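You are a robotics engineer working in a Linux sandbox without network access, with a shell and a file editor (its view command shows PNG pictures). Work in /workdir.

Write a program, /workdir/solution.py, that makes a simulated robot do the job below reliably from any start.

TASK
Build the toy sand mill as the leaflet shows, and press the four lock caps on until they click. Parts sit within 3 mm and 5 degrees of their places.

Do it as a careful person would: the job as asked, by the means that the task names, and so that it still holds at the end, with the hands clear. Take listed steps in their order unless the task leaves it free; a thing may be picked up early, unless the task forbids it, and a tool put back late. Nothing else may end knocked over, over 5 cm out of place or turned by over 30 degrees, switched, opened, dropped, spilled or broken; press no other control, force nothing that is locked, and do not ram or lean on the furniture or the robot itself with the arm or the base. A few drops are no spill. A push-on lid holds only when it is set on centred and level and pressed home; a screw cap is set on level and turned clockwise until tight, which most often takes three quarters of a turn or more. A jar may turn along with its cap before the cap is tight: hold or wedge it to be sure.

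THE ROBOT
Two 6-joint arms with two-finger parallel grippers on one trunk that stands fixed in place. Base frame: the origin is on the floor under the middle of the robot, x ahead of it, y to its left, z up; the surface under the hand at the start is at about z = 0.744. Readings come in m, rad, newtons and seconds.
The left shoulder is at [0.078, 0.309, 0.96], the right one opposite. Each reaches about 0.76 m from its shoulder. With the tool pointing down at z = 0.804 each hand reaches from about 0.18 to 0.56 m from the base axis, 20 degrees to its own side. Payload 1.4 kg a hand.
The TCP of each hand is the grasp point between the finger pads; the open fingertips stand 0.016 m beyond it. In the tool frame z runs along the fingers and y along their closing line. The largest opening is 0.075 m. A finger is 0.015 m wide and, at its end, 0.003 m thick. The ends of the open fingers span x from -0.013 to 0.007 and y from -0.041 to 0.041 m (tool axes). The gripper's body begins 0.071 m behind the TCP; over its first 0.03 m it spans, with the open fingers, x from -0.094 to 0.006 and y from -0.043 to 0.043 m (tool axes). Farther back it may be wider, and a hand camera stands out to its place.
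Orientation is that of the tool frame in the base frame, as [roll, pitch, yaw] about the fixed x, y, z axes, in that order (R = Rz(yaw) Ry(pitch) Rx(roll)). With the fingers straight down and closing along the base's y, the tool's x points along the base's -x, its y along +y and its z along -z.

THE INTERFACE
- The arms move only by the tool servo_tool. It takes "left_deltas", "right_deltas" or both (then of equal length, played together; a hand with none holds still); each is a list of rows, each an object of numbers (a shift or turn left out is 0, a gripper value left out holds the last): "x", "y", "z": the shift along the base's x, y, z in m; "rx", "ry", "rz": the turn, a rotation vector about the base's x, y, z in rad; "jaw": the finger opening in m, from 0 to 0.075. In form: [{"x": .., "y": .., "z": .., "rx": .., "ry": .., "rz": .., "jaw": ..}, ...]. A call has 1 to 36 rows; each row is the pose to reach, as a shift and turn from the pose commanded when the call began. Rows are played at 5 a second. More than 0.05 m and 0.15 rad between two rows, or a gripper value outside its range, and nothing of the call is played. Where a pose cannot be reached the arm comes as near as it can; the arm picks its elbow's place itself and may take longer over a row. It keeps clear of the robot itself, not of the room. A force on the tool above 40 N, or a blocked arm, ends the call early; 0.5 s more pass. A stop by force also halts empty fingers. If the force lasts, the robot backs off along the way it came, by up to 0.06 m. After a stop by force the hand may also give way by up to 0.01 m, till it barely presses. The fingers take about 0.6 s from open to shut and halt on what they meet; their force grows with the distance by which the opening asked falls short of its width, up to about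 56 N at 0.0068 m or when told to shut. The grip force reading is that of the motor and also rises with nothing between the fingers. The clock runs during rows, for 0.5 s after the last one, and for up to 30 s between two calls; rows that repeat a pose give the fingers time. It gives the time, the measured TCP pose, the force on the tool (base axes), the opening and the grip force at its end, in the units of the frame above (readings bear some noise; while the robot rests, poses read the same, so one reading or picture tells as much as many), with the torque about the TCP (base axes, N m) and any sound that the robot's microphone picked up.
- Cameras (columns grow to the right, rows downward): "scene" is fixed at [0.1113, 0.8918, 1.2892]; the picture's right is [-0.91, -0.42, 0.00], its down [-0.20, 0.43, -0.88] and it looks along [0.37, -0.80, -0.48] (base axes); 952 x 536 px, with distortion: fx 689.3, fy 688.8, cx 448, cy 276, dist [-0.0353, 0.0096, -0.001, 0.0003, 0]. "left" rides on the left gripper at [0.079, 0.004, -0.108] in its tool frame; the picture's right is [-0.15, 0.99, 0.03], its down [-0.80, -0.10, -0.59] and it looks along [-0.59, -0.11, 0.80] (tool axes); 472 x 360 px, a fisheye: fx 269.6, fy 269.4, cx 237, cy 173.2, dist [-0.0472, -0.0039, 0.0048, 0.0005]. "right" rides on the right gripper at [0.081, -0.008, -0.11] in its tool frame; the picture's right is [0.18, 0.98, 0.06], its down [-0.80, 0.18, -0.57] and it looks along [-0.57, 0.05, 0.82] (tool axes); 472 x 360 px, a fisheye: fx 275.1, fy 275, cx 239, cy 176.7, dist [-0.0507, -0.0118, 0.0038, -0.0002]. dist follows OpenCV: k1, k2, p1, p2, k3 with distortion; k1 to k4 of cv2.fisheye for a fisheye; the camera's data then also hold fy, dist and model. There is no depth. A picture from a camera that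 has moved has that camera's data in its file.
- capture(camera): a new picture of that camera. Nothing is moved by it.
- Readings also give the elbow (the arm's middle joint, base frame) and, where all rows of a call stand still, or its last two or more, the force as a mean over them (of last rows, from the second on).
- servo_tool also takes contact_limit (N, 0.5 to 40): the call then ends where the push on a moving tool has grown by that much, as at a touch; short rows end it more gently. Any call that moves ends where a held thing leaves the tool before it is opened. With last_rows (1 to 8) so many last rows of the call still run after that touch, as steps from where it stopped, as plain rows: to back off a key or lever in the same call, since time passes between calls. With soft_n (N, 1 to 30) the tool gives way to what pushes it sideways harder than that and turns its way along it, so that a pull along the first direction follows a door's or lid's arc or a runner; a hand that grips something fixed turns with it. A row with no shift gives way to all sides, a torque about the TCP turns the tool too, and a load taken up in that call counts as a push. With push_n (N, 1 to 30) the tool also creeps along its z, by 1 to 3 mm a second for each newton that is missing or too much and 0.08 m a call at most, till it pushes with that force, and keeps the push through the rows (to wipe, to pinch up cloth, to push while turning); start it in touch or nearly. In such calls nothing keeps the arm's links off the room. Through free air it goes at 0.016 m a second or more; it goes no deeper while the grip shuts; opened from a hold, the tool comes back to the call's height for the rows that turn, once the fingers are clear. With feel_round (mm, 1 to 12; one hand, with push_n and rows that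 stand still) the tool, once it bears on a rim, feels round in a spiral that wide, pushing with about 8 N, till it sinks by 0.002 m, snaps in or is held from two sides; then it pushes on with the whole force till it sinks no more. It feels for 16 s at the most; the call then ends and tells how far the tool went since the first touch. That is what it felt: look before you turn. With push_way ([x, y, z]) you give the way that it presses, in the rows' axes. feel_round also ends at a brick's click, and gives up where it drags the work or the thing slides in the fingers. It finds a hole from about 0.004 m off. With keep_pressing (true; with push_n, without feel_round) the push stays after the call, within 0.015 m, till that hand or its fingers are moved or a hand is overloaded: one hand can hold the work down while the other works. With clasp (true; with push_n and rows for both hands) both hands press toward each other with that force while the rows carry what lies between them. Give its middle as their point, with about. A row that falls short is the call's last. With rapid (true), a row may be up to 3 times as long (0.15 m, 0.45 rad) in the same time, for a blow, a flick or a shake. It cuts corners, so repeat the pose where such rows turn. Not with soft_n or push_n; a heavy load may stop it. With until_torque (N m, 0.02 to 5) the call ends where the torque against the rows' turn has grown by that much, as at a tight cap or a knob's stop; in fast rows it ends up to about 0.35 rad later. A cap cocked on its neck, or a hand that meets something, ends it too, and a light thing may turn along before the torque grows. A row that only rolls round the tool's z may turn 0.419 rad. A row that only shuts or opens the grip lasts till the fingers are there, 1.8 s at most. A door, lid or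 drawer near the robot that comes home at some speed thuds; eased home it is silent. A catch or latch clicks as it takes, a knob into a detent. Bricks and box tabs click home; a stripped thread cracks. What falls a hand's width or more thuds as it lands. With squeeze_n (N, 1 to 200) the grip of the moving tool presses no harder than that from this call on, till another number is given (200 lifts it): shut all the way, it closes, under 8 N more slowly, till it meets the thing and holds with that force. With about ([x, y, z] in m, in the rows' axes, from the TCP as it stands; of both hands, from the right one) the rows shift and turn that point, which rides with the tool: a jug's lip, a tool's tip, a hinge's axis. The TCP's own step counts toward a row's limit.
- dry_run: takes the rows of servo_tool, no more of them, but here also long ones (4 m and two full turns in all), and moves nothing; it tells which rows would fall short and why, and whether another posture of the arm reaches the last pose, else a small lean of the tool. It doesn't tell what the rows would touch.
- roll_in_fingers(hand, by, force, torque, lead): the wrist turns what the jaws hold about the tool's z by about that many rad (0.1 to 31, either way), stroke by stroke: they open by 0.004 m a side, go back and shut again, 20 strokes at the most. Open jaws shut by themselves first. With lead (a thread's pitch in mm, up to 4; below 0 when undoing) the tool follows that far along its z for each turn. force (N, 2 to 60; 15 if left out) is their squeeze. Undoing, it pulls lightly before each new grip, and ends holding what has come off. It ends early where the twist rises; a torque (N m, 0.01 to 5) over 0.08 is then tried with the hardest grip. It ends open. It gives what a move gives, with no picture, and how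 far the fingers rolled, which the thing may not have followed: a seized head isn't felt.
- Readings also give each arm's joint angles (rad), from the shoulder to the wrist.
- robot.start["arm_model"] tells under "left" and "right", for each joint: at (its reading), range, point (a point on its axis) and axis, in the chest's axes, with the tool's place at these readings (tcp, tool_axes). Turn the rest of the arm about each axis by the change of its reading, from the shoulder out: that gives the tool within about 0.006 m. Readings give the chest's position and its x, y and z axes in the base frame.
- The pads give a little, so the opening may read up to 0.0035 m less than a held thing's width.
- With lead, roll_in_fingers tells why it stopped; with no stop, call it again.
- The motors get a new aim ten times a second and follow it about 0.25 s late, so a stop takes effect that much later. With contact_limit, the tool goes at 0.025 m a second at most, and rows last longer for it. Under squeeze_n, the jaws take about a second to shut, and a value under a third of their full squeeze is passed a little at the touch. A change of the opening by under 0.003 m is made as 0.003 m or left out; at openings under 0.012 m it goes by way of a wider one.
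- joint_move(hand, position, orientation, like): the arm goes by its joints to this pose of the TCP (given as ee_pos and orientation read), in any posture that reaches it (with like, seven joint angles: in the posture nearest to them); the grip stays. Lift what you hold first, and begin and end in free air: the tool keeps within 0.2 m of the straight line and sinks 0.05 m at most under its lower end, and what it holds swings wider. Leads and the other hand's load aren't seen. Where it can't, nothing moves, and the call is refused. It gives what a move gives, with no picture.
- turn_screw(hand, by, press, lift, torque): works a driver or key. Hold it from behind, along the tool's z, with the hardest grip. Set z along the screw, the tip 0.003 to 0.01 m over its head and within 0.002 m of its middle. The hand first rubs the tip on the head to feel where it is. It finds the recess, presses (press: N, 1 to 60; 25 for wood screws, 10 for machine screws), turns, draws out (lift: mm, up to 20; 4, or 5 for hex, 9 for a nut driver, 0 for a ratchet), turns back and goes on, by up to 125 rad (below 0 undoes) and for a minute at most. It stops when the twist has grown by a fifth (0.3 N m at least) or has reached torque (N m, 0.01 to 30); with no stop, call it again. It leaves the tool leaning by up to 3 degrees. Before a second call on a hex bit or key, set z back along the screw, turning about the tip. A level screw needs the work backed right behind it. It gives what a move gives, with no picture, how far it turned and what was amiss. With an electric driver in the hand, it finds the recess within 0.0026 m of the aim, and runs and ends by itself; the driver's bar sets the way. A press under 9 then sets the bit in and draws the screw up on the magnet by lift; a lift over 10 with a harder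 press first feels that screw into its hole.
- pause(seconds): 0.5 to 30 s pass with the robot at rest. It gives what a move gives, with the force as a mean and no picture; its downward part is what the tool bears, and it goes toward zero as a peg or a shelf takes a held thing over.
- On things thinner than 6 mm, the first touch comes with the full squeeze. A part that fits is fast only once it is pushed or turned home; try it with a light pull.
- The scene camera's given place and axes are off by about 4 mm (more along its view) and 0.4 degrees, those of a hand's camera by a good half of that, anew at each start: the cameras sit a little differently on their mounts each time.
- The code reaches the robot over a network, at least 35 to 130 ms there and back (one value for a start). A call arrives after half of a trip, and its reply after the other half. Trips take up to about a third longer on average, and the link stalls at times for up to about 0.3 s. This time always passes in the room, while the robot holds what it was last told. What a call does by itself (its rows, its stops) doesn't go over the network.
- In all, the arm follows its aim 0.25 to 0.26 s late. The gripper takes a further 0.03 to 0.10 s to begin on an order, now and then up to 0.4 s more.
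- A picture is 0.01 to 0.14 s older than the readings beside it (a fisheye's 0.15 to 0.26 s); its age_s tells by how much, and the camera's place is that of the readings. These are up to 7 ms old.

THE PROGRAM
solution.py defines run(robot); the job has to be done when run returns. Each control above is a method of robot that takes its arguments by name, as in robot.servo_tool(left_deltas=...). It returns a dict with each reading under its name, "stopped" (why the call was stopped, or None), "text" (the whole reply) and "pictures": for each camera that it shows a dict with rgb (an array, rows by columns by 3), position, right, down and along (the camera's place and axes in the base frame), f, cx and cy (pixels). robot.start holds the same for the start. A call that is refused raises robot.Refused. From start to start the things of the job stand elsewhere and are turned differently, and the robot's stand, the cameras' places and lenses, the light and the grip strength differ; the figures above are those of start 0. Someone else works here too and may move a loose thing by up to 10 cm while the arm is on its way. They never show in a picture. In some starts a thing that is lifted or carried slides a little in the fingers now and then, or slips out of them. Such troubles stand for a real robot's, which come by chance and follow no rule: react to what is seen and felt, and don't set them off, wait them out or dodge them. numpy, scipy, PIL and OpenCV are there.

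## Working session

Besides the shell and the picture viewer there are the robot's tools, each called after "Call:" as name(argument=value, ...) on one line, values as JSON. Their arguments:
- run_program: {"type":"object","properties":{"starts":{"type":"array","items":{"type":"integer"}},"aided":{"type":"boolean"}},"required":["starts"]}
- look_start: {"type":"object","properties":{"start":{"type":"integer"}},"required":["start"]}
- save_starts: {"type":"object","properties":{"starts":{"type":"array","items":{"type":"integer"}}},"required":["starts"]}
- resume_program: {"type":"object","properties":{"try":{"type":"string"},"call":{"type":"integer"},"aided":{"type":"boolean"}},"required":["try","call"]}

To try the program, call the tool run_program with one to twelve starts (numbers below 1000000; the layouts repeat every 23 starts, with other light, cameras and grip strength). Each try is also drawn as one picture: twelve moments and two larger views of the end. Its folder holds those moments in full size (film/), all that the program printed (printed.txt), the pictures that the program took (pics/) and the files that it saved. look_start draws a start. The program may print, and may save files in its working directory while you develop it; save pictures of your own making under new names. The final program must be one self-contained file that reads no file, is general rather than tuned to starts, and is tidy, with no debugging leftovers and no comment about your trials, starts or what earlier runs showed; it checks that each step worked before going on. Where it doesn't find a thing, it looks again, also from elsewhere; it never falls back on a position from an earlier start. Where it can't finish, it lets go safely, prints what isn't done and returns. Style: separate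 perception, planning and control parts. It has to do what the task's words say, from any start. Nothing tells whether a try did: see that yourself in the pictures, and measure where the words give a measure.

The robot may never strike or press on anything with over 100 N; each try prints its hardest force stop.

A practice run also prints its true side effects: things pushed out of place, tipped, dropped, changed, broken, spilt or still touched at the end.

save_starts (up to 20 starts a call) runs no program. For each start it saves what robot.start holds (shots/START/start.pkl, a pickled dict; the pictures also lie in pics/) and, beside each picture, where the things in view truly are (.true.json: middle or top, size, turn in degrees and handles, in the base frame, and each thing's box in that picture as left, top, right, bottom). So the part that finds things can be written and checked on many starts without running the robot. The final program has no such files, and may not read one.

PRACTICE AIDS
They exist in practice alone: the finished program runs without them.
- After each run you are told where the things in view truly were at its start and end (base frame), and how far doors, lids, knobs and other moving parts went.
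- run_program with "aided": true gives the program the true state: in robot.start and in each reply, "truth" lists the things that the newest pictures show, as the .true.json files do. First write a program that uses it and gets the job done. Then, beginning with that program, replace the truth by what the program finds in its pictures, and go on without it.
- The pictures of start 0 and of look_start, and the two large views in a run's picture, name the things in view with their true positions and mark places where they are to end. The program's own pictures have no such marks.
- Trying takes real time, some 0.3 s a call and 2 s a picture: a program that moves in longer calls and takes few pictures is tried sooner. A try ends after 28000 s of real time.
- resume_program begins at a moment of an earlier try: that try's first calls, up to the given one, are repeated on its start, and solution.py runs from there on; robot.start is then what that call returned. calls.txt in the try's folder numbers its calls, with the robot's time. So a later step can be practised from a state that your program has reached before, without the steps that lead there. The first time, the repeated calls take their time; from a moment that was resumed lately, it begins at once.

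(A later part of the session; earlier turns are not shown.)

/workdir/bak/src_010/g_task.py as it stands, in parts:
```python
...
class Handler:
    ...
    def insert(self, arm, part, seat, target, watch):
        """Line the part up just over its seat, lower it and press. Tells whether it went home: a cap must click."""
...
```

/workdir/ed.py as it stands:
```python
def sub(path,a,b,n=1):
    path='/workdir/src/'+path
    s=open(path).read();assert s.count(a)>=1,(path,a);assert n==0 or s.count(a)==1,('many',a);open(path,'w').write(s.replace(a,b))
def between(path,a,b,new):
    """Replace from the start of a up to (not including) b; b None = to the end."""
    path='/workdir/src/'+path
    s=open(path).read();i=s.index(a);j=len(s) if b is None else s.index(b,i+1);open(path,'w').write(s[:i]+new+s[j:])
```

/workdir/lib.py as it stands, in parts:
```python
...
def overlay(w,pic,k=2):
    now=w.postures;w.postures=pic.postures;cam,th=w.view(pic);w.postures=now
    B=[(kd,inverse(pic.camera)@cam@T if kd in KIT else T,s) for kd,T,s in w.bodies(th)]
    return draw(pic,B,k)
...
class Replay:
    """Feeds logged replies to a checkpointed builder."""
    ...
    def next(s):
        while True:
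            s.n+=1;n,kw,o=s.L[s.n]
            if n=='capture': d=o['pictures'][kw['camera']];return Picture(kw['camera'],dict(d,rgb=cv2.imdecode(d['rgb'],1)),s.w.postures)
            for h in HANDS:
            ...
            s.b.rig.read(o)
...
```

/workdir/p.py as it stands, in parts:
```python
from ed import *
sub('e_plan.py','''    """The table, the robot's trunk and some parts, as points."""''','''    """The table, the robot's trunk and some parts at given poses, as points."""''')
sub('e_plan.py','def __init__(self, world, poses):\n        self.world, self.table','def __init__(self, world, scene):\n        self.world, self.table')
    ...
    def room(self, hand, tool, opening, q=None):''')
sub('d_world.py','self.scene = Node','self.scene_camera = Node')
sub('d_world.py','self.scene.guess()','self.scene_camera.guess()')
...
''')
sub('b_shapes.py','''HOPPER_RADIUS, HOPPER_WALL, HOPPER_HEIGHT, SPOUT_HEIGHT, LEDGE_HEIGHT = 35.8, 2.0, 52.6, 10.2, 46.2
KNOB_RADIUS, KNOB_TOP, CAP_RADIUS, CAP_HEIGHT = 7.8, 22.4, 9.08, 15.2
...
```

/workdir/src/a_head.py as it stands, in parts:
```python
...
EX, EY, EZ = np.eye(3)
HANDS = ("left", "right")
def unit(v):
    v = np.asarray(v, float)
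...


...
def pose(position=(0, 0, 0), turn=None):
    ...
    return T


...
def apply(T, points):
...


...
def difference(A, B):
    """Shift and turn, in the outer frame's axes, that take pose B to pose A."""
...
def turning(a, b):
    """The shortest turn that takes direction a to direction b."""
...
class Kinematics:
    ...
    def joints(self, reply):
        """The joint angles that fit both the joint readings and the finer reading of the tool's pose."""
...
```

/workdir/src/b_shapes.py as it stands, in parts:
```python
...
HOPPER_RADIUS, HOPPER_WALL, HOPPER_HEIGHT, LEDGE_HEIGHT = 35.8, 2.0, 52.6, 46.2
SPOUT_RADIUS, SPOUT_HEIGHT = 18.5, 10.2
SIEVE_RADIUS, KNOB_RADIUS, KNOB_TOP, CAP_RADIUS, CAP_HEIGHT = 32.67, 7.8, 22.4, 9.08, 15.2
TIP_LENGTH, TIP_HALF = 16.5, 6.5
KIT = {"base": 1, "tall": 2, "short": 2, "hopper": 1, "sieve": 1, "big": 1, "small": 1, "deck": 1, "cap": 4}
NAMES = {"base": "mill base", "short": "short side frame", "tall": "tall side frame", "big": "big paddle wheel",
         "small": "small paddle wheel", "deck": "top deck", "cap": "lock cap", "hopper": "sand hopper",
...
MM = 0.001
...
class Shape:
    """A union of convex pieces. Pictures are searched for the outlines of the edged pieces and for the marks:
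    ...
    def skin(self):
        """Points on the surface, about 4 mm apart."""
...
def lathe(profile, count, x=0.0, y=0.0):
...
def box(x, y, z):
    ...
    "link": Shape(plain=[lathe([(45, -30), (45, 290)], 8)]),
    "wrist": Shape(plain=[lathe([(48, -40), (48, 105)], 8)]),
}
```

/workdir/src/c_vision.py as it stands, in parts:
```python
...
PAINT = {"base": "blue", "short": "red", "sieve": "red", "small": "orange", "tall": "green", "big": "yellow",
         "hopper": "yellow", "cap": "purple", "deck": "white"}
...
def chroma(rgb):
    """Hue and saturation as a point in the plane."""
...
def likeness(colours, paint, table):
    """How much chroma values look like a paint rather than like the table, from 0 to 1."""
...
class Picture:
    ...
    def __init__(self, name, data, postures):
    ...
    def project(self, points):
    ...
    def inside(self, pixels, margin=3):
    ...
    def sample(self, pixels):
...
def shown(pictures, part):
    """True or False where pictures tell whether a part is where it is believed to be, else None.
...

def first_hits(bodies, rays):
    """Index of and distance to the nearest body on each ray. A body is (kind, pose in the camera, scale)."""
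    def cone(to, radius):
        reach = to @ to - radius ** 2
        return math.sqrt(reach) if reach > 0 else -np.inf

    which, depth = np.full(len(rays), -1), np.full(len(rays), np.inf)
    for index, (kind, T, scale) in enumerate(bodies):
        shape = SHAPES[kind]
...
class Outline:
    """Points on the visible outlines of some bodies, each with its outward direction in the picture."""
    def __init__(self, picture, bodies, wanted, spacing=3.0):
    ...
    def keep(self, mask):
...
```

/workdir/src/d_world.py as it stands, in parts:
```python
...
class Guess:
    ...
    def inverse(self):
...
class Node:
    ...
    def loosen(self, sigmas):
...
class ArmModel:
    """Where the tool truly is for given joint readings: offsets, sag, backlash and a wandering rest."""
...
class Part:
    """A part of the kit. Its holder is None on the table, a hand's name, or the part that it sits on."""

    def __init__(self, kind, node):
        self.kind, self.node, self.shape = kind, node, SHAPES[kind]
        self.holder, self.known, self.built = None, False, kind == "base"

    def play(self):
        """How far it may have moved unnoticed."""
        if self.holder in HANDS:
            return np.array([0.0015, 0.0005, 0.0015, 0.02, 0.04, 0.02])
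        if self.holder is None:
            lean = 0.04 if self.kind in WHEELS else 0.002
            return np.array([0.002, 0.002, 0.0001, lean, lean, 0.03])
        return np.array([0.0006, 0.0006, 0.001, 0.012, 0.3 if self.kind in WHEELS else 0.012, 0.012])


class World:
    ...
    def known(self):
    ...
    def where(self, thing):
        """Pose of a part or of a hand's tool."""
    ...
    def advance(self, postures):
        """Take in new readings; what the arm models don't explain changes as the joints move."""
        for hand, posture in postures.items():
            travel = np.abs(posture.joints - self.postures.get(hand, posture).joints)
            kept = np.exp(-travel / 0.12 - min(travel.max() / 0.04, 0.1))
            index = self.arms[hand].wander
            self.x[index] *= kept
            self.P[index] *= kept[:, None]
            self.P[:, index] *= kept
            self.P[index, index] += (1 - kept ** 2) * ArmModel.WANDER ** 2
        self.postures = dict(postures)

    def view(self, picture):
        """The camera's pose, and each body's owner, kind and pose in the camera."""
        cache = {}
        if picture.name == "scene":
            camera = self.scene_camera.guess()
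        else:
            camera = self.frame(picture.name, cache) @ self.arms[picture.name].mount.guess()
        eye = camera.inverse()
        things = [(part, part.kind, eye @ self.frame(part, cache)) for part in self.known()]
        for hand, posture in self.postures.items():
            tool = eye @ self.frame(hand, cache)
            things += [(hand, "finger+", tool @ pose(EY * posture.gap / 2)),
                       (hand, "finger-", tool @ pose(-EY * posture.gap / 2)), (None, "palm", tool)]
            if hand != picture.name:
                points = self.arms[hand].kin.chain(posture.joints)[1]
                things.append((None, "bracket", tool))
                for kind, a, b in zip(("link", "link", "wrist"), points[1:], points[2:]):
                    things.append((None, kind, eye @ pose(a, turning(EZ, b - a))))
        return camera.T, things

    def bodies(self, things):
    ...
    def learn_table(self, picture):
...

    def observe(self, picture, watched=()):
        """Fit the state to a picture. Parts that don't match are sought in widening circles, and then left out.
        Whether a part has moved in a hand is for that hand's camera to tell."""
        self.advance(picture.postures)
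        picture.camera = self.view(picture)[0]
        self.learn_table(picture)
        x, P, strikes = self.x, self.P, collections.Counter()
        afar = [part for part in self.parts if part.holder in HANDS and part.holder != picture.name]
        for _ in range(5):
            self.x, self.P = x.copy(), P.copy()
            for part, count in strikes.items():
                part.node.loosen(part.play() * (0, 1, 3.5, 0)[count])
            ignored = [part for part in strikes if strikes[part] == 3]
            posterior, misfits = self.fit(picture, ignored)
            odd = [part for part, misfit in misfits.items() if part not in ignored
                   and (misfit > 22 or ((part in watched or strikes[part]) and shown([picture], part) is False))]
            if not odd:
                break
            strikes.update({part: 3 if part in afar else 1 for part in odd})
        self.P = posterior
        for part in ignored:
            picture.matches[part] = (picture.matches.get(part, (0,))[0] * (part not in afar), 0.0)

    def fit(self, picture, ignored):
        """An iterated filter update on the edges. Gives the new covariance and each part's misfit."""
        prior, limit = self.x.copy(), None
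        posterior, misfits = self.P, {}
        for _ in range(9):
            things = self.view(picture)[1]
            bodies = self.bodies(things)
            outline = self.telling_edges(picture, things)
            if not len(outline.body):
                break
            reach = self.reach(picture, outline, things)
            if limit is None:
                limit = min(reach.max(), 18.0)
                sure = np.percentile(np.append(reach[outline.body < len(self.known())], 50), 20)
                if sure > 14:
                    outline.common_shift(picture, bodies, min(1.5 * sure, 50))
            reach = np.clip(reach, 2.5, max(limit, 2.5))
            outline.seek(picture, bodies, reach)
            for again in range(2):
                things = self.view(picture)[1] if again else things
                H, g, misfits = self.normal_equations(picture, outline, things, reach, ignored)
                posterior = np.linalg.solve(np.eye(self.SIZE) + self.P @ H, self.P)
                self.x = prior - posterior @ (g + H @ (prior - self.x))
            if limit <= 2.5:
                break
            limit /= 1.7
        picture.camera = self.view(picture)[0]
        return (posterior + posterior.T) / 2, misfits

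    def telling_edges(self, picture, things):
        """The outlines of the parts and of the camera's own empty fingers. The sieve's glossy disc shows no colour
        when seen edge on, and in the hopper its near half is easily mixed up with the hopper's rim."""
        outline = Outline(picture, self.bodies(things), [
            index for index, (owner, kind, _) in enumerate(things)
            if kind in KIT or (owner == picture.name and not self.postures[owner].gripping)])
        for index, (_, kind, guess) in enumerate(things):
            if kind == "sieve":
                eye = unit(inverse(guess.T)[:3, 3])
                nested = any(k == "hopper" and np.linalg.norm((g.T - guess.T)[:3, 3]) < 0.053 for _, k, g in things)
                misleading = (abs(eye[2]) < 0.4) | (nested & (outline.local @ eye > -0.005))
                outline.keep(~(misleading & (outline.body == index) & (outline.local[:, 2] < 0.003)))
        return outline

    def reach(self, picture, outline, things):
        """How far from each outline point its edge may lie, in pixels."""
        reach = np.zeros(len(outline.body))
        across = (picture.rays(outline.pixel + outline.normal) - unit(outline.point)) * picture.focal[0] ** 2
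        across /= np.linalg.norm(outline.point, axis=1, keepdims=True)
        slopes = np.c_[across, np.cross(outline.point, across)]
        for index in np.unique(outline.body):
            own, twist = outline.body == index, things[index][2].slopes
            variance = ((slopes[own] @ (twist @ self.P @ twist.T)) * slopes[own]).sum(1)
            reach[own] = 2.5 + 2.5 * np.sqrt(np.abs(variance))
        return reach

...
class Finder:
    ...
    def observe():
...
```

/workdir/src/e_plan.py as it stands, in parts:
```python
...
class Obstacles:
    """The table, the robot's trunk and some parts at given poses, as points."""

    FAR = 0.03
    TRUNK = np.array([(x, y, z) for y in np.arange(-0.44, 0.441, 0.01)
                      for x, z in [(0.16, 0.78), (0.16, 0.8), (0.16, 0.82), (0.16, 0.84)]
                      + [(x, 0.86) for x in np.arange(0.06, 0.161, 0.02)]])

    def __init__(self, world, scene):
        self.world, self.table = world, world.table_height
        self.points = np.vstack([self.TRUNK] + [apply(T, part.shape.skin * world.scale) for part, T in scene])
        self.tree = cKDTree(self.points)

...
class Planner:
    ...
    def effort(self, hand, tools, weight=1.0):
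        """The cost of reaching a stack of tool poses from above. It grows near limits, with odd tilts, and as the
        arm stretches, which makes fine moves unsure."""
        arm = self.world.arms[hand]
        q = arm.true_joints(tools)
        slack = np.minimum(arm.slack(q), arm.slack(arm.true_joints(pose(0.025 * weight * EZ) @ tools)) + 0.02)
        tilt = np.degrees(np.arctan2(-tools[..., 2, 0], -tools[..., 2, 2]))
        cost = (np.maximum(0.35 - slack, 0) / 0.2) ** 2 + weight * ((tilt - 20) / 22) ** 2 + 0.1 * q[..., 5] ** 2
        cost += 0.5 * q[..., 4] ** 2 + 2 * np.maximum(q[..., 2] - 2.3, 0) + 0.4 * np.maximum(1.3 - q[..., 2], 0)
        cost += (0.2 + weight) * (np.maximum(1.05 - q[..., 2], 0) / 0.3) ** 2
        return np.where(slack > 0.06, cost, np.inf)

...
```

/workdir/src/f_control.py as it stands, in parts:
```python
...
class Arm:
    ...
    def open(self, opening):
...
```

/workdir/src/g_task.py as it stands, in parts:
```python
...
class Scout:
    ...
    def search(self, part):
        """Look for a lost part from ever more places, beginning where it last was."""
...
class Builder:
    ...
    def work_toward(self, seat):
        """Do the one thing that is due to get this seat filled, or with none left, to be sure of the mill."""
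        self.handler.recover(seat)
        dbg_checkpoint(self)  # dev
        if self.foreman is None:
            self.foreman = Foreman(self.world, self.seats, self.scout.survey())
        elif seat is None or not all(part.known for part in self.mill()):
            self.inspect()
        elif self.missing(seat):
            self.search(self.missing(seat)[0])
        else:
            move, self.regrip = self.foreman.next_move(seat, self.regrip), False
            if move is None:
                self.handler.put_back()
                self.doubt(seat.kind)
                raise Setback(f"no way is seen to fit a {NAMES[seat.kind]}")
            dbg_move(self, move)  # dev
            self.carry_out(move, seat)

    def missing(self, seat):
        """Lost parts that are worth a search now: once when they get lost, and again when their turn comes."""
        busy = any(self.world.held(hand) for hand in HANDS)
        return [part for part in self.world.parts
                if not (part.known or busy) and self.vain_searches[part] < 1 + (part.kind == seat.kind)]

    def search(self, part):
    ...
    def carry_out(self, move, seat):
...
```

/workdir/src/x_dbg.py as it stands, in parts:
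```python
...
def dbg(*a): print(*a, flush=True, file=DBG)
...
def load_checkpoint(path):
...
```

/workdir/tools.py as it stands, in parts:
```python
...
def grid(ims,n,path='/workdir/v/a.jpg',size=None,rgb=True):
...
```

```bash
cd /workdir && cat src/x_log.py src/x_dbg.py src/x_run.py lib.py ed.py att.py mv.sh; cat t24.py t31.py t32.py t33.py; ls runs | tail -30; cat g.py gz.py; ls resume.txt
```

```text
import pickle, time, os, sys, threading, faulthandler
class Logged:
    """Development wrapper that records each call and kills a run that hangs."""
    LIMIT = 3000
    def __init__(self, robot):
        self.r = robot; self.start = robot.start; self.Refused = robot.Refused
        self.f = open('log.pkl', 'wb'); self.n = 0; self.t0 = self.last = time.time()
        self.put('start', {}, robot.start)
        threading.Thread(target=self.dog, daemon=True).start()
    def dog(self):
        while time.time() - self.last < 300 and time.time() - self.t0 < self.LIMIT + 120: time.sleep(2)
        print('WATCHDOG', flush=True); faulthandler.dump_traceback(open('hang.txt', 'w')); os._exit(3)
    def put(self, name, kw, out):
        o = dict(out); o['pictures'] = {c: dict(p, rgb=cv2.imencode('.png', p['rgb'])[1]) for c, p in (out.get('pictures') or {}).items()}
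        pickle.dump((name, kw, o), self.f); self.f.flush(); self.n += 1
    def __getattr__(self, name):
        fn = getattr(self.r, name)
        def call(**kw):
            if time.time() - self.t0 > self.LIMIT: raise SystemError('time limit of the dev run')
            t = time.time(); out = fn(**kw); out['wall'] = time.time() - t; self.last = time.time()
            self.put(name, kw, out); self.out = out
            odd = [l for l in out['text'].split('\n') if not l.startswith(('left_', 'right_', 'chest ', 'time:', 'left joints allow', 'right joints allow', 'taken'))]
            if odd and name != 'capture' and 'DBG' in globals(): dbg('      !!', self.n - 1, odd)
            return out
        return call

np.set_printoptions(precision=1, suppress=True, linewidth=200)
def dbg(*a): print(*a, flush=True, file=DBG)
def dbg_picture(rig, pic, watched):
    w = rig.world; now = w.postures; w.postures = pic.postures; cam, th = w.view(pic); w.postures = now
    B = [(kd, inverse(pic.camera) @ cam @ T if kd in KIT else T, s) for kd, T, s in w.bodies(th)]
    ol = Outline(pic, B, range(len(B))); k = 2; im = cv2.resize(pic.rgb, None, fx=k, fy=k, interpolation=cv2.INTER_CUBIC)
    for p in ol.pixel: cv2.circle(im, tuple(((p + .5) * k * 16 - 8).astype(int).tolist()), 12, (0, 255, 255), -1, cv2.LINE_AA, 4)
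    rig.npic = getattr(rig, 'npic', 0) + 1; os.makedirs('o', exist_ok=True)
    if pic.name == 'scene' and watched:
        im = cv2.getRectSubPix(im, (944, 720), tuple(map(float, 2 * pic.locate(w.where(watched[0])[None, :3, 3])[0])))
    cv2.imwrite('o/%03d.jpg' % rig.npic, im[:, :, ::-1], [1, 85])
    dbg('      pic', rig.npic, pic.name, ' '.join('%s %d/%.2f' % (p.kind, *pic.matches.get(p, (0, 0))) for p in dict.fromkeys(watched)))
def dbg_move(b, m):
    t = b.world.where(m.part) @ m.hold.T
    dbg('MOVE', m.part.kind, m.hand, 'tilt %.0f' % np.degrees(np.arctan2(-t[2, 0], -t[2, 2])), 'width %.0f' % (m.hold.width * 1000), m.action, 'cost %.1f' % m.cost, b.world.where(m.part)[:3, 3] * 1000, '->', m.goal[:3, 3] * 1000, 'call', b.rig.robot.n - 1, 'wall %.0f cpu %.0f' % (time.time() - b.rig.robot.t0, time.process_time()))
def dbg_truth(b, part):
    th = b.rig.robot.out.get('truth')
    if not th: return
    base = [t for t in th if t['name'] == 'mill base']; c = b.world.where(part)[:3, 3]
    own = sorted((t for t in th if t['name'] == NAMES[part.kind]), key=lambda t: np.linalg.norm(t['centre'][:2] - c[:2]))
    if base and own:
        B = pose(base[0]['centre'][:2] + [base[0]['foot_top_z'][0]], rot(EZ * np.radians(base[0]['yaw']))); t = own[0]
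        dbg('   TRUTH', apply(inverse(B), t['centre']) * 1000 / b.world.scale, 'z', (np.array(t['foot_top_z']) - B[2, 3]) * 1000 / b.world.scale, 'yaw', wrap(t['yaw'] - base[0]['yaw'], 180), 'tilt', t['tilt'], 'base', base[0]['centre'], base[0]['yaw'])
def dbg_checkpoint(b):
    r = b.rig.robot; b.rig.robot = None; os.makedirs('ck', exist_ok=True)
    class P(pickle.Pickler):
        def persistent_id(self, o):
            if isinstance(o, Shape): return 'S' + [k for k, v in SHAPES.items() if v is o][0]
            if isinstance(o, type) and globals().get(o.__name__) is o: return 'C' + o.__name__
    with open('ck/%d.pkl' % (r.n - 1), 'wb') as f: P(f).dump(b)
    b.rig.robot = r
def load_checkpoint(path):
    class U(pickle.Unpickler):
        def persistent_load(self, k): return SHAPES[k[1:]] if k[0] == 'S' else globals()[k[1:]]
    return U(open(path, 'rb')).load()
def run(robot):
    global DBG
    DBG = open('dbg.txt', 'w')
    robot = Logged(robot)
    try:
        if robot.start['time'] > 0:
            path = open('/workdir/resume.txt').read().strip()
            b = load_checkpoint(path); b.rig.robot = robot; robot.n += int(os.path.basename(path)[:-4]); b.rig.read(robot.start)
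        else:
            b = Builder(robot)
        b.build(); b.finish()
    except Exception:
        import traceback; dbg(traceback.format_exc()); print('crash')
    dbg('END wall %.0f cpu %.0f' % (time.time() - robot.t0, time.process_time()))
import os
os.environ['OMP_NUM_THREADS']=os.environ['OPENBLAS_NUM_THREADS']='1'
from tools import *
import time
for f in sorted(glob.glob('/workdir/src/[a-h]_*.py')):
    if 'dev' not in f: exec(compile(open(f).read(),f,'exec'))
KIND={v:k for k,v in NAMES.items()}
LAY=pickle.load(open('/workdir/layouts.pkl','rb'));LAY[11]=LAY[34]
def truth_parts(things):
    things=[t for t in things if t['name'] in KIND]
    z=np.mean([t['centre'][2]-t['size'][2]/2 for t in things]);s=[t['size'][0] for t in things if t['name']=='mill base'][0]/0.182
    return [(KIND[t['name']],pose(t['centre'][:2]+[t['centre'][2] if 'wheel' in t['name'] else z],rot(EZ*np.radians(t['yaw'])))) for t in things],z,s
def compare(w,lay):
    parts,z,s=truth_parts(LAY[lay%23]);A=[];B=[];Y=[]
    for p in w.known():
        T=w.where(p);t=min((t for k,t in parts if k==p.kind),key=lambda t:np.linalg.norm(t[:3,3]-T[:3,3]))
        A.append(complex(*T[:2,3]));B.append(complex(*t[:2,3]));Y.append(0 if p.kind in ROUND else np.degrees(wrap(heading(T)-heading(t),np.pi)))
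    A,B=np.array(A),np.array(B);c=np.polyfit(A,B,1);e=np.abs(np.polyval(c,A)-B)*1000
    return 'missing %s dz %.1f ds %.4f gauge %.1fmm %.4f worst %.1f mm (%s) yaw %.1f'%([p.kind for p in w.parts if not p.known],(w.table_height-z)*1000,w.scale-s,np.abs((A-B).mean())*1000,abs(c[0]),e.max(),w.known()[e.argmax()].kind,np.abs(Y).max())
def overlay(w,pic,k=2):
    now=w.postures;w.postures=pic.postures;cam,th=w.view(pic);w.postures=now
    B=[(kd,inverse(pic.camera)@cam@T if kd in KIT else T,s) for kd,T,s in w.bodies(th)]
    return draw(pic,B,k)
def draw(pic,B,k=2):
    ol=Outline(pic,B,range(len(B)));im=cv2.resize(pic.rgb,None,fx=k,fy=k,interpolation=cv2.INTER_CUBIC)
    for p in ol.pixel: cv2.circle(im,tuple(((p+.5)*k*16-8).astype(int).tolist()),14,(0,255,255),-1,cv2.LINE_AA,4)
    return im
class Replay:
    """Feeds logged replies to a checkpointed builder."""
    def __init__(s,run,call):
        import pickle
        exec(open('/workdir/src/x_dbg.py').read(),globals());globals()['DBG']=sys.stdout
        s.dir=glob.glob(f'/workdir/runs/{run}')[0];s.L=loadq(s.dir+'/log.pkl');s.b=load_checkpoint(f'{s.dir}/ck/{call}.pkl');s.n=call;s.w=s.b.world
    def next(s):
        while True:
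            s.n+=1;n,kw,o=s.L[s.n]
            if n=='capture': d=o['pictures'][kw['camera']];return Picture(kw['camera'],dict(d,rgb=cv2.imdecode(d['rgb'],1)),s.w.postures)
            for h in HANDS:
                if 'jaw' in kw.get(h+'_deltas',[{}])[0]: s.b.rig.arms[h].gripping=kw[h+'_deltas'][0]['jaw']==0
            s.b.rig.read(o)
    def part(s,kind): return [p for p in s.w.parts if p.kind==kind]
def sub(path,a,b,n=1):
    path='/workdir/src/'+path
    s=open(path).read();assert s.count(a)>=1,(path,a);assert n==0 or s.count(a)==1,('many',a);open(path,'w').write(s.replace(a,b))
def between(path,a,b,new):
    """Replace from the start of a up to (not including) b; b None = to the end."""
    path='/workdir/src/'+path
    s=open(path).read();i=s.index(a);j=len(s) if b is None else s.index(b,i+1);open(path,'w').write(s[:i]+new+s[j:])
import glob,sys,re
for d in sorted(glob.glob(f'/workdir/runs/{sys.argv[1]}*')):
    out=[];n=0
    for l in open(d+'/dbg.txt'):
        if l.startswith('MOVE'):
            w=l.split();out.append([w[1][:2]+w[2][0].upper()+w[4]+{'fit':'','relay':'>','slide':'~'}[w[7]],0,''])
        elif l.startswith('   in ['): out[-1][1]+=1
        elif l.startswith('SETBACK') and out: out[-1][2]+='!'
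        elif 'ABSENT' in l: out[-1][2]+='A'
        elif 'thud' in l: out[-1][2]+='T'
        elif l.startswith(('DONE','NOT DONE','END','Traceback')): out.append([l.strip(),0,''])
    print(d.split('start')[1],' '.join(a+(':%d'%b if b>1 else '')+c for a,b,c in out))
#!/bin/bash
# mv.sh run n [exclude] : the n-th move's log
awk -v n=$2 '/^MOVE/{k++} k==n' runs/$1/dbg.txt | grep -Ev "${3:-^$}" | sed 's/  */ /g; s/array//g' | cut -c1-${W:-160}
from lib import *
# t24 run checkpoint end kind : replays the tracking of one part
run,c0,c1,kind=sys.argv[1],int(sys.argv[2]),int(sys.argv[3]),sys.argv[4]
R=Replay(run,c0);w=R.w;part=R.part(kind)[int(sys.argv[5]) if sys.argv[5:] else 0];ims=[];np.set_printoptions(precision=1)
seat=[s for s in leaflet(w.base) if s.kind==kind][0]
while R.n<c1:
    R.n+=1;n,kw,o=R.L[R.n]
    if n=='capture':
        d=o['pictures'][kw['camera']];p=Picture(kw['camera'],dict(d,rgb=cv2.imdecode(d['rgb'],1)),w.postures);t=time.time()
        lost=list(track(w,[p],[part]));tr=[t for t in o['truth'] if t['name']==NAMES[kind]];b=[t for t in o['truth'] if t['name']=='mill base']
        rel=inverse(w.where(w.base))@w.where(part);s=''
        if tr and b:
            B=pose(b[0]['centre'][:2]+[b[0]['foot_top_z'][0]],rot(EZ*np.radians(b[0]['yaw'])));tr=min(tr,key=lambda t:np.linalg.norm(t['centre']-w.where(part)[:3,3]));s=(apply(rel,part.shape.centre*w.scale)-apply(inverse(B),tr['centre']))*1000,tr['tilt']
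        print(R.n,p.name,'%.2fs'%(time.time()-t),{k.kind:'%d/%.2f'%v for k,v in p.matches.items() if k.kind in(kind,'hopper')},'LOST' if lost else '',rel[:3,3]*1000/w.scale,'tilt %.1f'%np.degrees(np.arccos(rel[2,2])),'err',s)
        k=3 if p.name!='scene' else 5
        ims.append(cv2.getRectSubPix(overlay(w,p,k),(560,560),tuple(map(float,k*p.locate(apply(w.where(part),part.shape.centre)[None])[0]))));continue
    ev=None
    for h in HANDS:
        if 'jaw' in kw.get(h+'_deltas',[{}])[0]:
            g=kw[h+'_deltas'][0]['jaw']==0
            if g!=R.b.rig.arms[h].gripping: ev=(h,g,w.where(part))
            R.b.rig.arms[h].gripping=g
    R.b.rig.read(o)
    if ev: w.attach(part,ev[0],ev[2],pivot=0.01*EZ) if ev[1] else w.attach(part,w.base,ev[2],2.0);print('grip' if ev[1] else 'open')
grid(ims[-12:],4,size=(450,450))
from lib import *
np.set_printoptions(precision=1,suppress=True,linewidth=200)
R=Replay('011_start22',126);w=R.w;p=R.next();p.camera=w.view(p)[0];ims=[overlay(w,p)]
x,P=w.x.copy(),w.P.copy();a=w.arms['right']
for k in (1,3,6):
    w.x,w.P=x.copy(),P.copy();w.P[a.wander,a.wander]*=k*k;T0=w.where('right')
    w.observe(p);print(k,{q.kind:'%d/%.2f'%v for q,v in p.matches.items()},difference(w.where('right'),T0)*1000,w.x[a.wander]*1000)
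ims.append(overlay(w,p));grid(ims,2)
t=[t for t in R.L[130][2]['truth'] if 'tall' in t['name']];print(t,[w.where(q)[:3,3]*1000 for q in R.part('tall')])
from lib import *
import re,lib
rows=[]
for d in sorted(sum((glob.glob(f'runs/{a}*') for a in sys.argv[1:]),[])):
    run=d[5:];calls=[(int(re.search(r'call (\d+)',l)[1]),l.split()[2]) for l in open(d+'/dbg.txt') if l.startswith('MOVE')]
    R=Replay(run,calls[0][0])
    for c,h in calls:
        R.b=lib.load_checkpoint(f'{d}/ck/{c}.pkl');R.w=w=R.b.world;R.n=c;p=R.next();a=w.arms[h]
        if p.name!=h: continue
        w.P[a.wander,a.wander]+=(8*a.WANDER)**2;T0=w.where(h);w.observe(p);m=np.array(list(p.matches.values())).reshape(-1,2)
        q=w.postures[h].joints;e=difference(w.where(h),T0);Y=rot(EZ*q[0]);tq=a.weight_torques(a.corrected(q,w.postures[h].lag)[0])
        rows.append(np.r_[int(run.split('start')[1]),c,h=='left',m[:,0].sum(),m[:,0]@m[:,1]/max(m[:,0].sum(),1),q,e[:3]@Y*1000,e[3:]@Y*1000,tq,w.postures[h].lag])
A=np.array(rows);np.save('/tmp/B.npy',A);A=A[(A[:,3]>100)&(A[:,4]>0.7)]
np.set_printoptions(precision=2,suppress=True,linewidth=220)
print(len(A),'sd',A[:,11:17].std(0),'mad',1.48*np.median(np.abs(A[:,11:17]),0))
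for r in A[np.argsort(-np.linalg.norm(A[:,11:14],axis=1))[:22]]: print(r[:4].astype(int),'%.2f'%r[4],r[5:11],r[11:17].round(1),r[18:22])
from lib import *
import re,lib
# true tool poses (as fitted with a loose arm) for the first two pictures of each move, in the frame of the base part
out={}
for d in sorted(sum((glob.glob(f'runs/{a}*') for a in sys.argv[1:]),[])):
    run=d[5:];calls=[(int(re.search(r'call (\d+)',l)[1]),l.split()[2]) for l in open(d+'/dbg.txt') if l.startswith('MOVE')]
    R=Replay(run,calls[0][0]);w0=R.w
    for c,h in calls:
        R.b=lib.load_checkpoint(f'{d}/ck/{c}.pkl');R.w=w=R.b.world;R.n=c;a=w.arms[h]
        for k in range(2):
            try: p=R.next()
            except IndexError: break
            if p.name!=h: break
            w.P[a.wander,a.wander]+=(8*a.WANDER)**2;w.observe(p);w.P[a.wander,a.wander]+=(8*a.WANDER)**2;w.observe(p);m=np.array(list(p.matches.values())).reshape(-1,2)
            q,lag=w.postures[h][:2];g=w.frame(h);S=g.slopes@w.P@g.slopes.T
            if m[:,0].sum()>100 and m[:,0]@m[:,1]/m[:,0].sum()>0.7: out.setdefault((run,h),[]).append((q,lag,g.T,a.kin.forward(q),w0.arms[h].tool(q,lag).T,k,np.sqrt(np.trace(S[3:,3:]))))
pickle.dump(out,open('/tmp/C.pkl','wb'))
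003_start9
004_start0
005_start0
005_start10
005_start3
007_start0
008_start3
008_start6
009_start2
009_start3
009_start4
009_start6
009_start7
009_start9
010_start1
010_start11
010_start16
010_start17
010_start19
010_start2
010_start5
010_start8
011_start12
011_start13
011_start14
011_start15
011_start18
011_start20
011_start21
011_start22
from tools import *
d=glob.glob(f'/workdir/runs/{sys.argv[1]}')[0];ims=[cv2.imread(f'{d}/o/{int(n):03d}.jpg') for n in sys.argv[2:]]
n=len(ims);grid(ims,min(n,2 if n<=4 else 3 if n<=9 else 4),size=(944,720) if n<=2 else (755,576) if n<=4 else (590,450) if n<=9 else (472,360),rgb=False)
from tools import *
# cropped overlays: gc.py run n n n
d=glob.glob(f'/workdir/runs/{sys.argv[1]}')[0];ims=[cv2.imread(f'{d}/o/{int(n):03d}.jpg')[110:410,280:660] for n in sys.argv[2:]]
for im,n in zip(ims,sys.argv[2:]): cv2.putText(im,n,(5,20),0,0.6,(255,255,255),2)
grid(ims,min(len(ims),4),rgb=False)ls: cannot access 'resume.txt': No such file or directory
```

```bash
cd /workdir && cp -r src bak/src_011 && cat > /tmp/e.py <<'EOF'
import sys; sys.path.insert(0,'/workdir')
from ed import *
# beam
sub('b_shapes.py','''TIP_LENGTH, TIP_HALF = 16.5, 6.5
''','''TIP_LENGTH, TIP_HALF = 16.5, 6.5
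BEAM_FRONT, BEAM_HALF, BEAM_FOOT, BEAM_TOP = 160, 440, 780, 860
''')
sub('b_shapes.py','''    "wrist": Shape(plain=[lathe([(48, -40), (48, 105)], 8)]),
''','''    "wrist": Shape(plain=[lathe([(48, -40), (48, 105)], 8)]),
    "beam": Shape(plain=[box((0, BEAM_FRONT + 6), (-BEAM_HALF, BEAM_HALF), (BEAM_FOOT, BEAM_TOP + 4))]),
''')
between('e_plan.py','    TRUNK = np.array','    def __init__(self, world, scene):\n        self.world, self.table','''    BEAM = MM * np.array([(x, y, z) for y in range(-BEAM_HALF, BEAM_HALF + 1, 10)
                          for x, z in [(BEAM_FRONT, z) for z in range(BEAM_FOOT, BEAM_TOP, 20)]
                          + [(x, BEAM_TOP) for x in range(BEAM_FRONT, 50, -20)]])

''')
sub('e_plan.py','self.TRUNK','self.BEAM')
sub('e_plan.py',"The table, the robot's trunk and some parts","The table, the beam that carries the arms and some parts")
sub('d_world.py','''                    things.append((None, kind, eye @ pose(a, turning(EZ, b - a))))
        return camera.T, things''','''                    things.append((None, kind, eye @ pose(a, turning(EZ, b - a))))
        return camera.T, things + [(None, "beam", eye)]''')
# wander when stretched
sub('d_world.py','''        """Take in new readings; what the arm models don't explain changes as the joints move."""''',
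'''        """Take in new readings. What the arm models don't explain changes as the joints move, most at full stretch."""''')
sub('d_world.py','''            self.P[index, index] += (1 - kept ** 2) * ArmModel.WANDER ** 2
''','''            stretch = 1 + 10 * max(0.75 - posture.joints[2], 0) * np.array([0, 1, 1, 1, 0, 0])
            self.P[index, index] += (1 - kept ** 2) * (stretch * ArmModel.WANDER) ** 2
''')
between('d_world.py','    def observe(self, picture, watched=()):','    def fit(self, picture, ignored):','''    def observe(self, picture, watched=()):
        """Fit the state to a picture. Where most of a hand's picture doesn't match, the arm's model is doubted first."""
        self.advance(picture.postures)
        picture.camera = self.view(picture)[0]
        self.learn_table(picture)
        x, P = self.x.copy(), self.P
        fitted = self.fit(picture, [])
        if picture.name in HANDS and landmarks(picture)[0] < 0.45:
            x, P = self.realigned(picture, x, P)
            self.x, self.P = x.copy(), P
            fitted = self.fit(picture, [])
        self.seek_odd_parts(picture, watched, x, P, fitted)
        for part in filter(self.nested, self.known()):
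            picture.matches[part] = self.coverage(picture, part)

    def realigned(self, picture, x, P):
        """This state with the hand's camera set free and moved, if that makes several things match; else as it is."""
        wander = self.arms[picture.name].wander
        self.x, self.P = x.copy(), P.copy()
        self.P[wander, wander] += (9 * ArmModel.WANDER) ** 2
        for _ in range(2):
            self.fit(picture, [])
        share, count = landmarks(picture)
        if share < 0.65 or count < 2:
            return x, P
        x[wander] = self.x[wander]
        return x, self.P

    def seek_odd_parts(self, picture, watched, x, P, fitted):
        """Parts that don't match a fit from this state are sought in widening circles, and then left out.
        Whether a part has moved in a hand is for that hand's camera to tell."""
        afar = [part for part in self.parts if part.holder in HANDS and part.holder != picture.name]
        (posterior, misfits), strikes, ignored = fitted, collections.Counter(), []
        for _ in range(4):
            odd = [part for part, misfit in misfits.items() if part not in ignored
                   and (misfit > 22 or ((part in watched or strikes[part]) and shown([picture], part) is False))]
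            if not odd:
                break
            strikes.update({part: 3 if part in afar else 1 for part in odd})
            self.x, self.P = x.copy(), P.copy()
            for part, count in strikes.items():
                part.node.loosen(part.play() * (0, 1, 3.5, 0)[count])
            ignored = [part for part in strikes if strikes[part] == 3]
            posterior, misfits = self.fit(picture, ignored)
        self.P = posterior
        for part in ignored:
            picture.matches[part] = (picture.matches.get(part, (0,))[0] * (part not in afar), 0.0)

''')
between('d_world.py','    def telling_edges(self, picture, things):','    def reach(self, picture','''    def nested(self, part):
        """Whether this is the sieve, in or just over the mill's hopper, where its edges are mixed up with the rim's."""
        return part.kind == "sieve" and any(
            np.linalg.norm((self.where(other) - self.where(part))[:3, 3]) < (HOPPER_HEIGHT + 10) * MM
            for other in self.known() if other.kind == "hopper" and other.holder is self.base)

    def coverage(self, picture, part):
        """How many points of a part should show, and from 0 to 1 whether they have its colour; half of them suffice."""
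        things = self.view(picture)[1]
        index = [owner for owner, _, _ in things].index(part)
        points = apply(things[index][2].T, part.shape.skin[::4] * self.scale)
        pixels = picture.project(points)
        seen = picture.inside(pixels) & (first_hits(self.bodies(things), unit(points))[0] == index)
        colours = chroma(picture.sample(pixels[None])[0][seen])
        own = likeness(colours, PAINT[part.kind], picture.table) > 0.2 + likeness(colours, PAINT["hopper"], picture.table)
        return len(own), min(2 * own.sum() / max(len(own), 1), 1.0)

    def telling_edges(self, picture, things):
        """The outlines of the parts and of the camera's own empty fingers, but for those inside the filled hopper.
        The sieve's glossy disc shows no colour when seen edge on."""
        nested = list(filter(self.nested, self.known()))
        outline = Outline(picture, self.bodies(things), [
            index for index, (owner, kind, _) in enumerate(things)
            if (kind in KIT and owner not in nested) or (owner == picture.name and not self.postures[owner].gripping)])
        for index, (_, kind, guess) in enumerate(things):
            if kind == "sieve" and abs(unit(inverse(guess.T)[:3, 3])[2]) < 0.4:
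                outline.keep((outline.body != index) | (outline.local[:, 2] > 0.003))
            if kind == "hopper" and nested:
                outline.keep((outline.body != index) | (np.hypot(*outline.local.T[:2]) > (HOPPER_RADIUS - 1) * MM)
                             | (outline.local[:, 2] < 2 * SPOUT_HEIGHT * MM))
        return outline

''')
sub('c_vision.py','''def first_hits(bodies, rays):''','''def landmarks(picture):
    """The share of the standing parts' edges that a picture matches, and how many separate things match."""
    matches = [(part, count, share) for part, (count, share) in picture.matches.items() if part.holder not in HANDS]
    total = sum(count for _, count, _ in matches)
    things = {part.holder or part for part, count, share in matches if count >= 10 and share > 0.6}
    return sum(count * share for _, count, share in matches) / total if total >= 30 else 1.0, len(things)


def first_hits(bodies, rays):''')
# anti-loop
sub('d_world.py','''        self.holder, self.known, self.built = None, False, kind == "base"
''','''        self.holder, self.known, self.built = None, False, kind == "base"
        self.mishaps = {hand: [] for hand in HANDS}
''')
sub('d_world.py','''    """A part of the kit. Its holder is None on the table, a hand's name, or the part that it sits on."""''',
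'''    """A part of the kit. Its holder is None on the table, a hand's name, or the part that it sits on.
    Its mishaps are the tool poses at which handling it went wrong."""''')
sub('e_plan.py','''        """The cost of reaching a stack of tool poses from above. It grows near limits, with odd tilts, and as the
        arm stretches, which makes fine moves unsure."""''','''        """The cost of reaching a stack of tool poses from above. It grows near limits, with odd tilts, near earlier
        mishaps, and as the arm stretches, which makes fine moves unsure."""''')
sub('e_plan.py','''        cost += (0.2 + weight) * (np.maximum(1.05 - q[..., 2], 0) / 0.3) ** 2
''','''        cost += (0.2 + weight) * (np.maximum(1.05 - q[..., 2], 0) / 0.3) ** 2 + 5 * np.maximum(0.7 - q[..., 2], 0)
        for T in self.part.mishaps[hand]:
            cost += 1.5 * np.exp(-(np.square(tools - T) / np.square([0.5, 0.5, 0.5, 0.08])).sum((-1, -2)))
''')
sub('g_task.py','''            self.carry_out(move, seat)

    def missing''','''            try:
                self.carry_out(move, seat)
            except Setback:
                move.part.mishaps[move.hand].append(self.world.where(move.hand))
                raise

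    def missing''')
EOF
python3 /tmp/e.py && ./mk.sh src/x_dbg.py src/x_run.py && cat > t34.py <<'EOF'
from lib import *
np.set_printoptions(precision=1,suppress=True,linewidth=200)
import re
d='runs/011_start22'
calls=[(int(re.search(r'call (\d+)',l)[1]),l.split()[2]) for l in open(d+'/dbg.txt') if l.startswith('MOVE')]
R=Replay('011_start22',126)
import lib
for c,h in calls:
    R.b=lib.load_checkpoint(f'{d}/ck/{c}.pkl');R.w=w=R.b.world;R.n=c;p=R.next();T0=w.where(h);t=time.time()
    w.observe(p);print(c,h,w.postures[h].joints[2].round(2),{q.kind:'%d/%.2f'%v for q,v in p.matches.items()},difference(w.where(h),T0)*1000,'%.2fs'%(time.time()-t))
EOF
python3 t34.py; grep -n "^MOVE" runs/011_start12/dbg.txt | tail -5 | cut -c1-150; python3 t24.py 011_start12 346 385 sieve | cut -c1-200
```

```text
24 left 1.63 {'base': '63/0.98', 'tall': '190/0.94', 'short': '135/0.99', 'deck': '2/1.00', 'cap': '5/1.00'} [-0.5  0.7 -0.6 -3.6 -2.1  3.4] 0.11s
48 left 1.81 {'short': '142/0.97', 'small': '105/0.97'} [ 0.2  0.7  0.7  2.8 -1.8  2.2] 0.07s
70 right 1.11 {'big': '177/0.94', 'deck': '119/1.00', 'cap': '25/1.00'} [-6.4 -1.3 -4.1  7.9  9.8 -2.3] 0.40s
101 left 1.97 {'base': '59/0.97', 'tall': '147/0.94', 'short': '46/0.93', 'hopper': '4/1.00', 'big': '10/0.38', 'deck': '8/0.62', 'cap': '4/0.72'} [ 0.3  0.4 -0.1  1.5 -0.5  0.7] 0.12s
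126 right 0.47 {'base': '74/0.66', 'tall': '16/0.62', 'short': '55/0.95', 'big': '24/0.17', 'small': '27/0.20'} [-12.4  -7.2  -2.7 -18.   28.8  -6.8] 0.55s
131 left 1.02 {'tall': '218/0.00', 'deck': '80/1.00'} [-1.5 -2.1  0.2 -2.8  2.2 -5.9] 0.33s
135 right 0.43 {'base': '72/0.54', 'tall': '2/1.00', 'short': '52/0.94', 'big': '19/0.11', 'small': '28/0.11'} [-12.8  -7.3  -2.2 -31.6  33.6  -5.9] 0.55s
139 left 1.02 {'tall': '219/0.01', 'deck': '78/1.00'} [-1.1 -1.4 -0.1 -1.7  2.1 -3.9] 0.34s
143 right 0.44 {'base': '70/0.78', 'tall': '7/0.43', 'short': '53/0.34', 'big': '21/0.05', 'small': '31/0.21'} [ -9.7  -5.5  -1.7 -24.1  34.8  -0.8] 0.11s
147 left 1.01 {'tall': '216/0.00', 'deck': '80/1.00'} [-1.1 -1.6  0.  -2.1  2.1 -4.5] 0.32s
151 right 0.45 {'base': '76/0.53', 'tall': '117/0.80', 'short': '51/0.94', 'big': '13/0.06', 'small': '16/0.12'} [-11.6  -6.6  -1.4 -31.9  29.1   0. ] 0.51s
155 left 1.01 {'tall': '221/0.00', 'deck': '79/0.99'} [-0.8 -1.2 -0.1 -1.3  1.6 -3.3] 0.33s
159 right 0.47 {'base': '74/0.69', 'tall': '10/0.60', 'short': '54/0.97', 'big': '20/0.10', 'small': '33/0.15'} [-11.3  -6.1  -0.6 -16.1  25.9  -4.1] 0.56s
163 left 1.01 {'tall': '218/0.00', 'deck': '81/1.00'} [-0.7 -1.1  0.1 -1.4  1.  -2.9] 0.33s
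217:MOVE cap right tilt 30 width 19 fit cost 1.2 [ 446.8 -219.   747.5] -> [432.6  45.8 907.9] call 241 wall 513 cpu 31
239:MOVE cap right tilt 30 width 19 fit cost 1.0 [553.   11.2 747.4] -> [355.4  26.7 907.9] call 264 wall 561 cpu 34
263:MOVE cap right tilt 20 width 19 fit cost 1.3 [ 305.  -243.6  747.4] -> [338.2  95.9 907.7] call 288 wall 604 cpu 36
288:MOVE hopper left tilt 20 width 2 fit cost 0.0 [356.6 351.2 747.5] -> [384.7  70.8 908.7] call 314 wall 654 cpu 38
320:MOVE sieve right tilt 30 width 16 fit cost 0.6 [ 396.  -275.3  747.5] -> [384.1  71.6 958. ] call 346 wall 699 cpu 40
350 right 0.12s {'hopper': '17/0.88', 'sieve': '93/0.99'}  [ -69.8 -328.4   -0.7] tilt 0.1 err (array([-143.3, -678.4,   -1.2]), 0)
352 right 0.09s {'hopper': '35/0.85', 'sieve': '94/0.93'}  [ -69.8 -328.3   -0.6] tilt 0.1 err (array([-143.3, -678.3,   -1.1]), 0)
grip
357 right 0.11s {'hopper': '21/0.99', 'sieve': '91/0.89'}  [ -69.2 -329.5   29. ] tilt 0.4 err (array([-142.6, -679.4,   -0.6]), 0)
358 scene 0.07s {'hopper': '59/0.66', 'sieve': '18/1.00'}  [ -69.3 -329.5   28.9] tilt 0.5 err (array([-142.7, -679.4,   -0.7]), 0)
360 right 0.08s {'hopper': '57/0.98', 'sieve': '91/0.85'}  [  0.8  -3.5 232.4] tilt 0.4 err (array([ 0.7, -7.7, -1.9]), 0)
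361 scene 0.06s {'hopper': '25/0.28', 'sieve': '13/1.00'}  [  0.6  -3.7 232.5] tilt 0.4 err (array([ 0.6, -7.8, -1.8]), 0)
365 right 0.10s {'hopper': '46/0.89', 'sieve': '112/1.00'}  [  0.9  -1.1 211.8] tilt 1.1 err (array([ 0.9, -2.2, -1.1]), 1)
366 scene 0.07s {'hopper': '18/0.39', 'sieve': '21/1.00'}  [  0.9  -1.1 211.8] tilt 1.1 err (array([ 0.9, -2.2, -1.1]), 1)
372 right 0.09s {'hopper': '85/0.78', 'sieve': '106/1.00'}  [  0.1   0.5 204.1] tilt 1.6 err (array([-0.3,  1.7, -1.1]), 1)
373 scene 0.07s {'hopper': '1/0.79', 'sieve': '21/1.00'}  [  0.1   0.5 204.1] tilt 1.6 err (array([-0.3,  1.7, -1.1]), 1)
378 right 0.09s {'hopper': '83/0.83', 'sieve': '106/1.00'}  [  1.3   0.  203.8] tilt 1.6 err (array([ 1.5,  1.3, -1.4]), 2)
379 scene 0.07s {'hopper': '3/0.33', 'sieve': '13/1.00'}  [  1.3   0.  203.8] tilt 1.6 err (array([ 1.5,  1.3, -1.4]), 2)
384 right 0.09s {'hopper': '64/0.82', 'sieve': '101/1.00'}  [  0.7  -0.8 205. ] tilt 3.8 err (array([-1.2, -1.6, -1.1]), 4)
385 scene 0.07s {'sieve': '11/1.00'}  [  0.7  -0.8 205. ] tilt 3.8 err (array([-1.2, -1.6, -1.1]), 4)
```

```bash
cd /workdir && cat > t31.py <<'EOF'
from lib import *
np.set_printoptions(precision=1,suppress=True,linewidth=200)
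R=Replay('011_start22',126);w=R.w;p=R.next();p.camera=w.view(p)[0];ims=[overlay(w,p)]
a=w.arms['right'];T0=w.where('right');print(w.postures['right'].joints*1000, w.x[a.terms].reshape(-1,6)*1000,w.x[a.stand.index]*1000,w.x[a.flange.index]*1000,sep='\n')
for k in (0,9,9,9):
    w.P[a.wander,a.wander]+=(k*a.WANDER)**2
    w.observe(p);print(k,{q.kind+str(w.parts.index(q)):'%d/%.2f'%v for q,v in p.matches.items()},difference(w.where('right'),T0)*1000,w.x[a.wander]*1000)
    ims.append(overlay(w,p))
grid([ims[1],ims[-1]],2)
EOF
python3 t31.py
```

```text
[ 622.1 1243.4  474.8  993.2 -125.6 -265.1]
[[ 2.2 10.  19.8 74.6 30.7 10.4]
 [-1.3  0.6 -2.7 -4.2 -0.1 -0.7]
 [ 0.   0.3  0.3  0.7  0.   0. ]
 [ 0.   0.1  0.2  1.3  0.1  0. ]
 [-1.3 -1.2 -0.2 -0.2 -0.9 -0.2]]
[ 13.5   8.1   2.6  -0.8 -14.2   0. ]
[-0.2  0.2 -1.6 -0.8 -1.3  0. ]
0 {'base0': '74/0.66', 'tall1': '126/0.89', 'tall2': '16/0.62', 'short3': '44/0.84', 'short4': '55/0.95', 'big7': '24/0.17', 'small8': '27/0.20'} [-12.4  -7.2  -2.7 -18.   28.8  -6.8] [  3.6 -54.7 113.7 -23.    1.9  10.3]
9 {'base0': '74/0.77', 'tall1': '126/0.94', 'tall2': '16/0.75', 'short3': '45/0.96', 'short4': '55/0.95', 'big7': '23/0.17', 'small8': '30/0.27'} [-12.8  -7.8  -2.7 -10.4  23.7  -8.2] [  2.7 -75.8 156.  -51.7  -0.7  11.9]
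9 {'base0': '74/0.78', 'tall1': '128/0.93', 'tall2': '17/0.76', 'short3': '45/0.93', 'short4': '55/0.95', 'big7': '23/0.17', 'small8': '30/0.87'} [-13.1  -8.3  -2.7  -2.4  19.5  -8.9] [  1.2 -96.5 197.7 -80.5  -4.6  12.4]
9 {'base0': '73/0.78', 'tall1': '132/0.94', 'tall2': '17/1.00', 'short3': '45/0.93', 'short4': '55/0.95', 'big7': '23/0.13', 'small8': '30/0.88'} [-13.4  -8.5  -2.5  -1.1  16.8  -9.9] [   1.3 -105.3  214.6  -91.5   -3.7   13.4]
```

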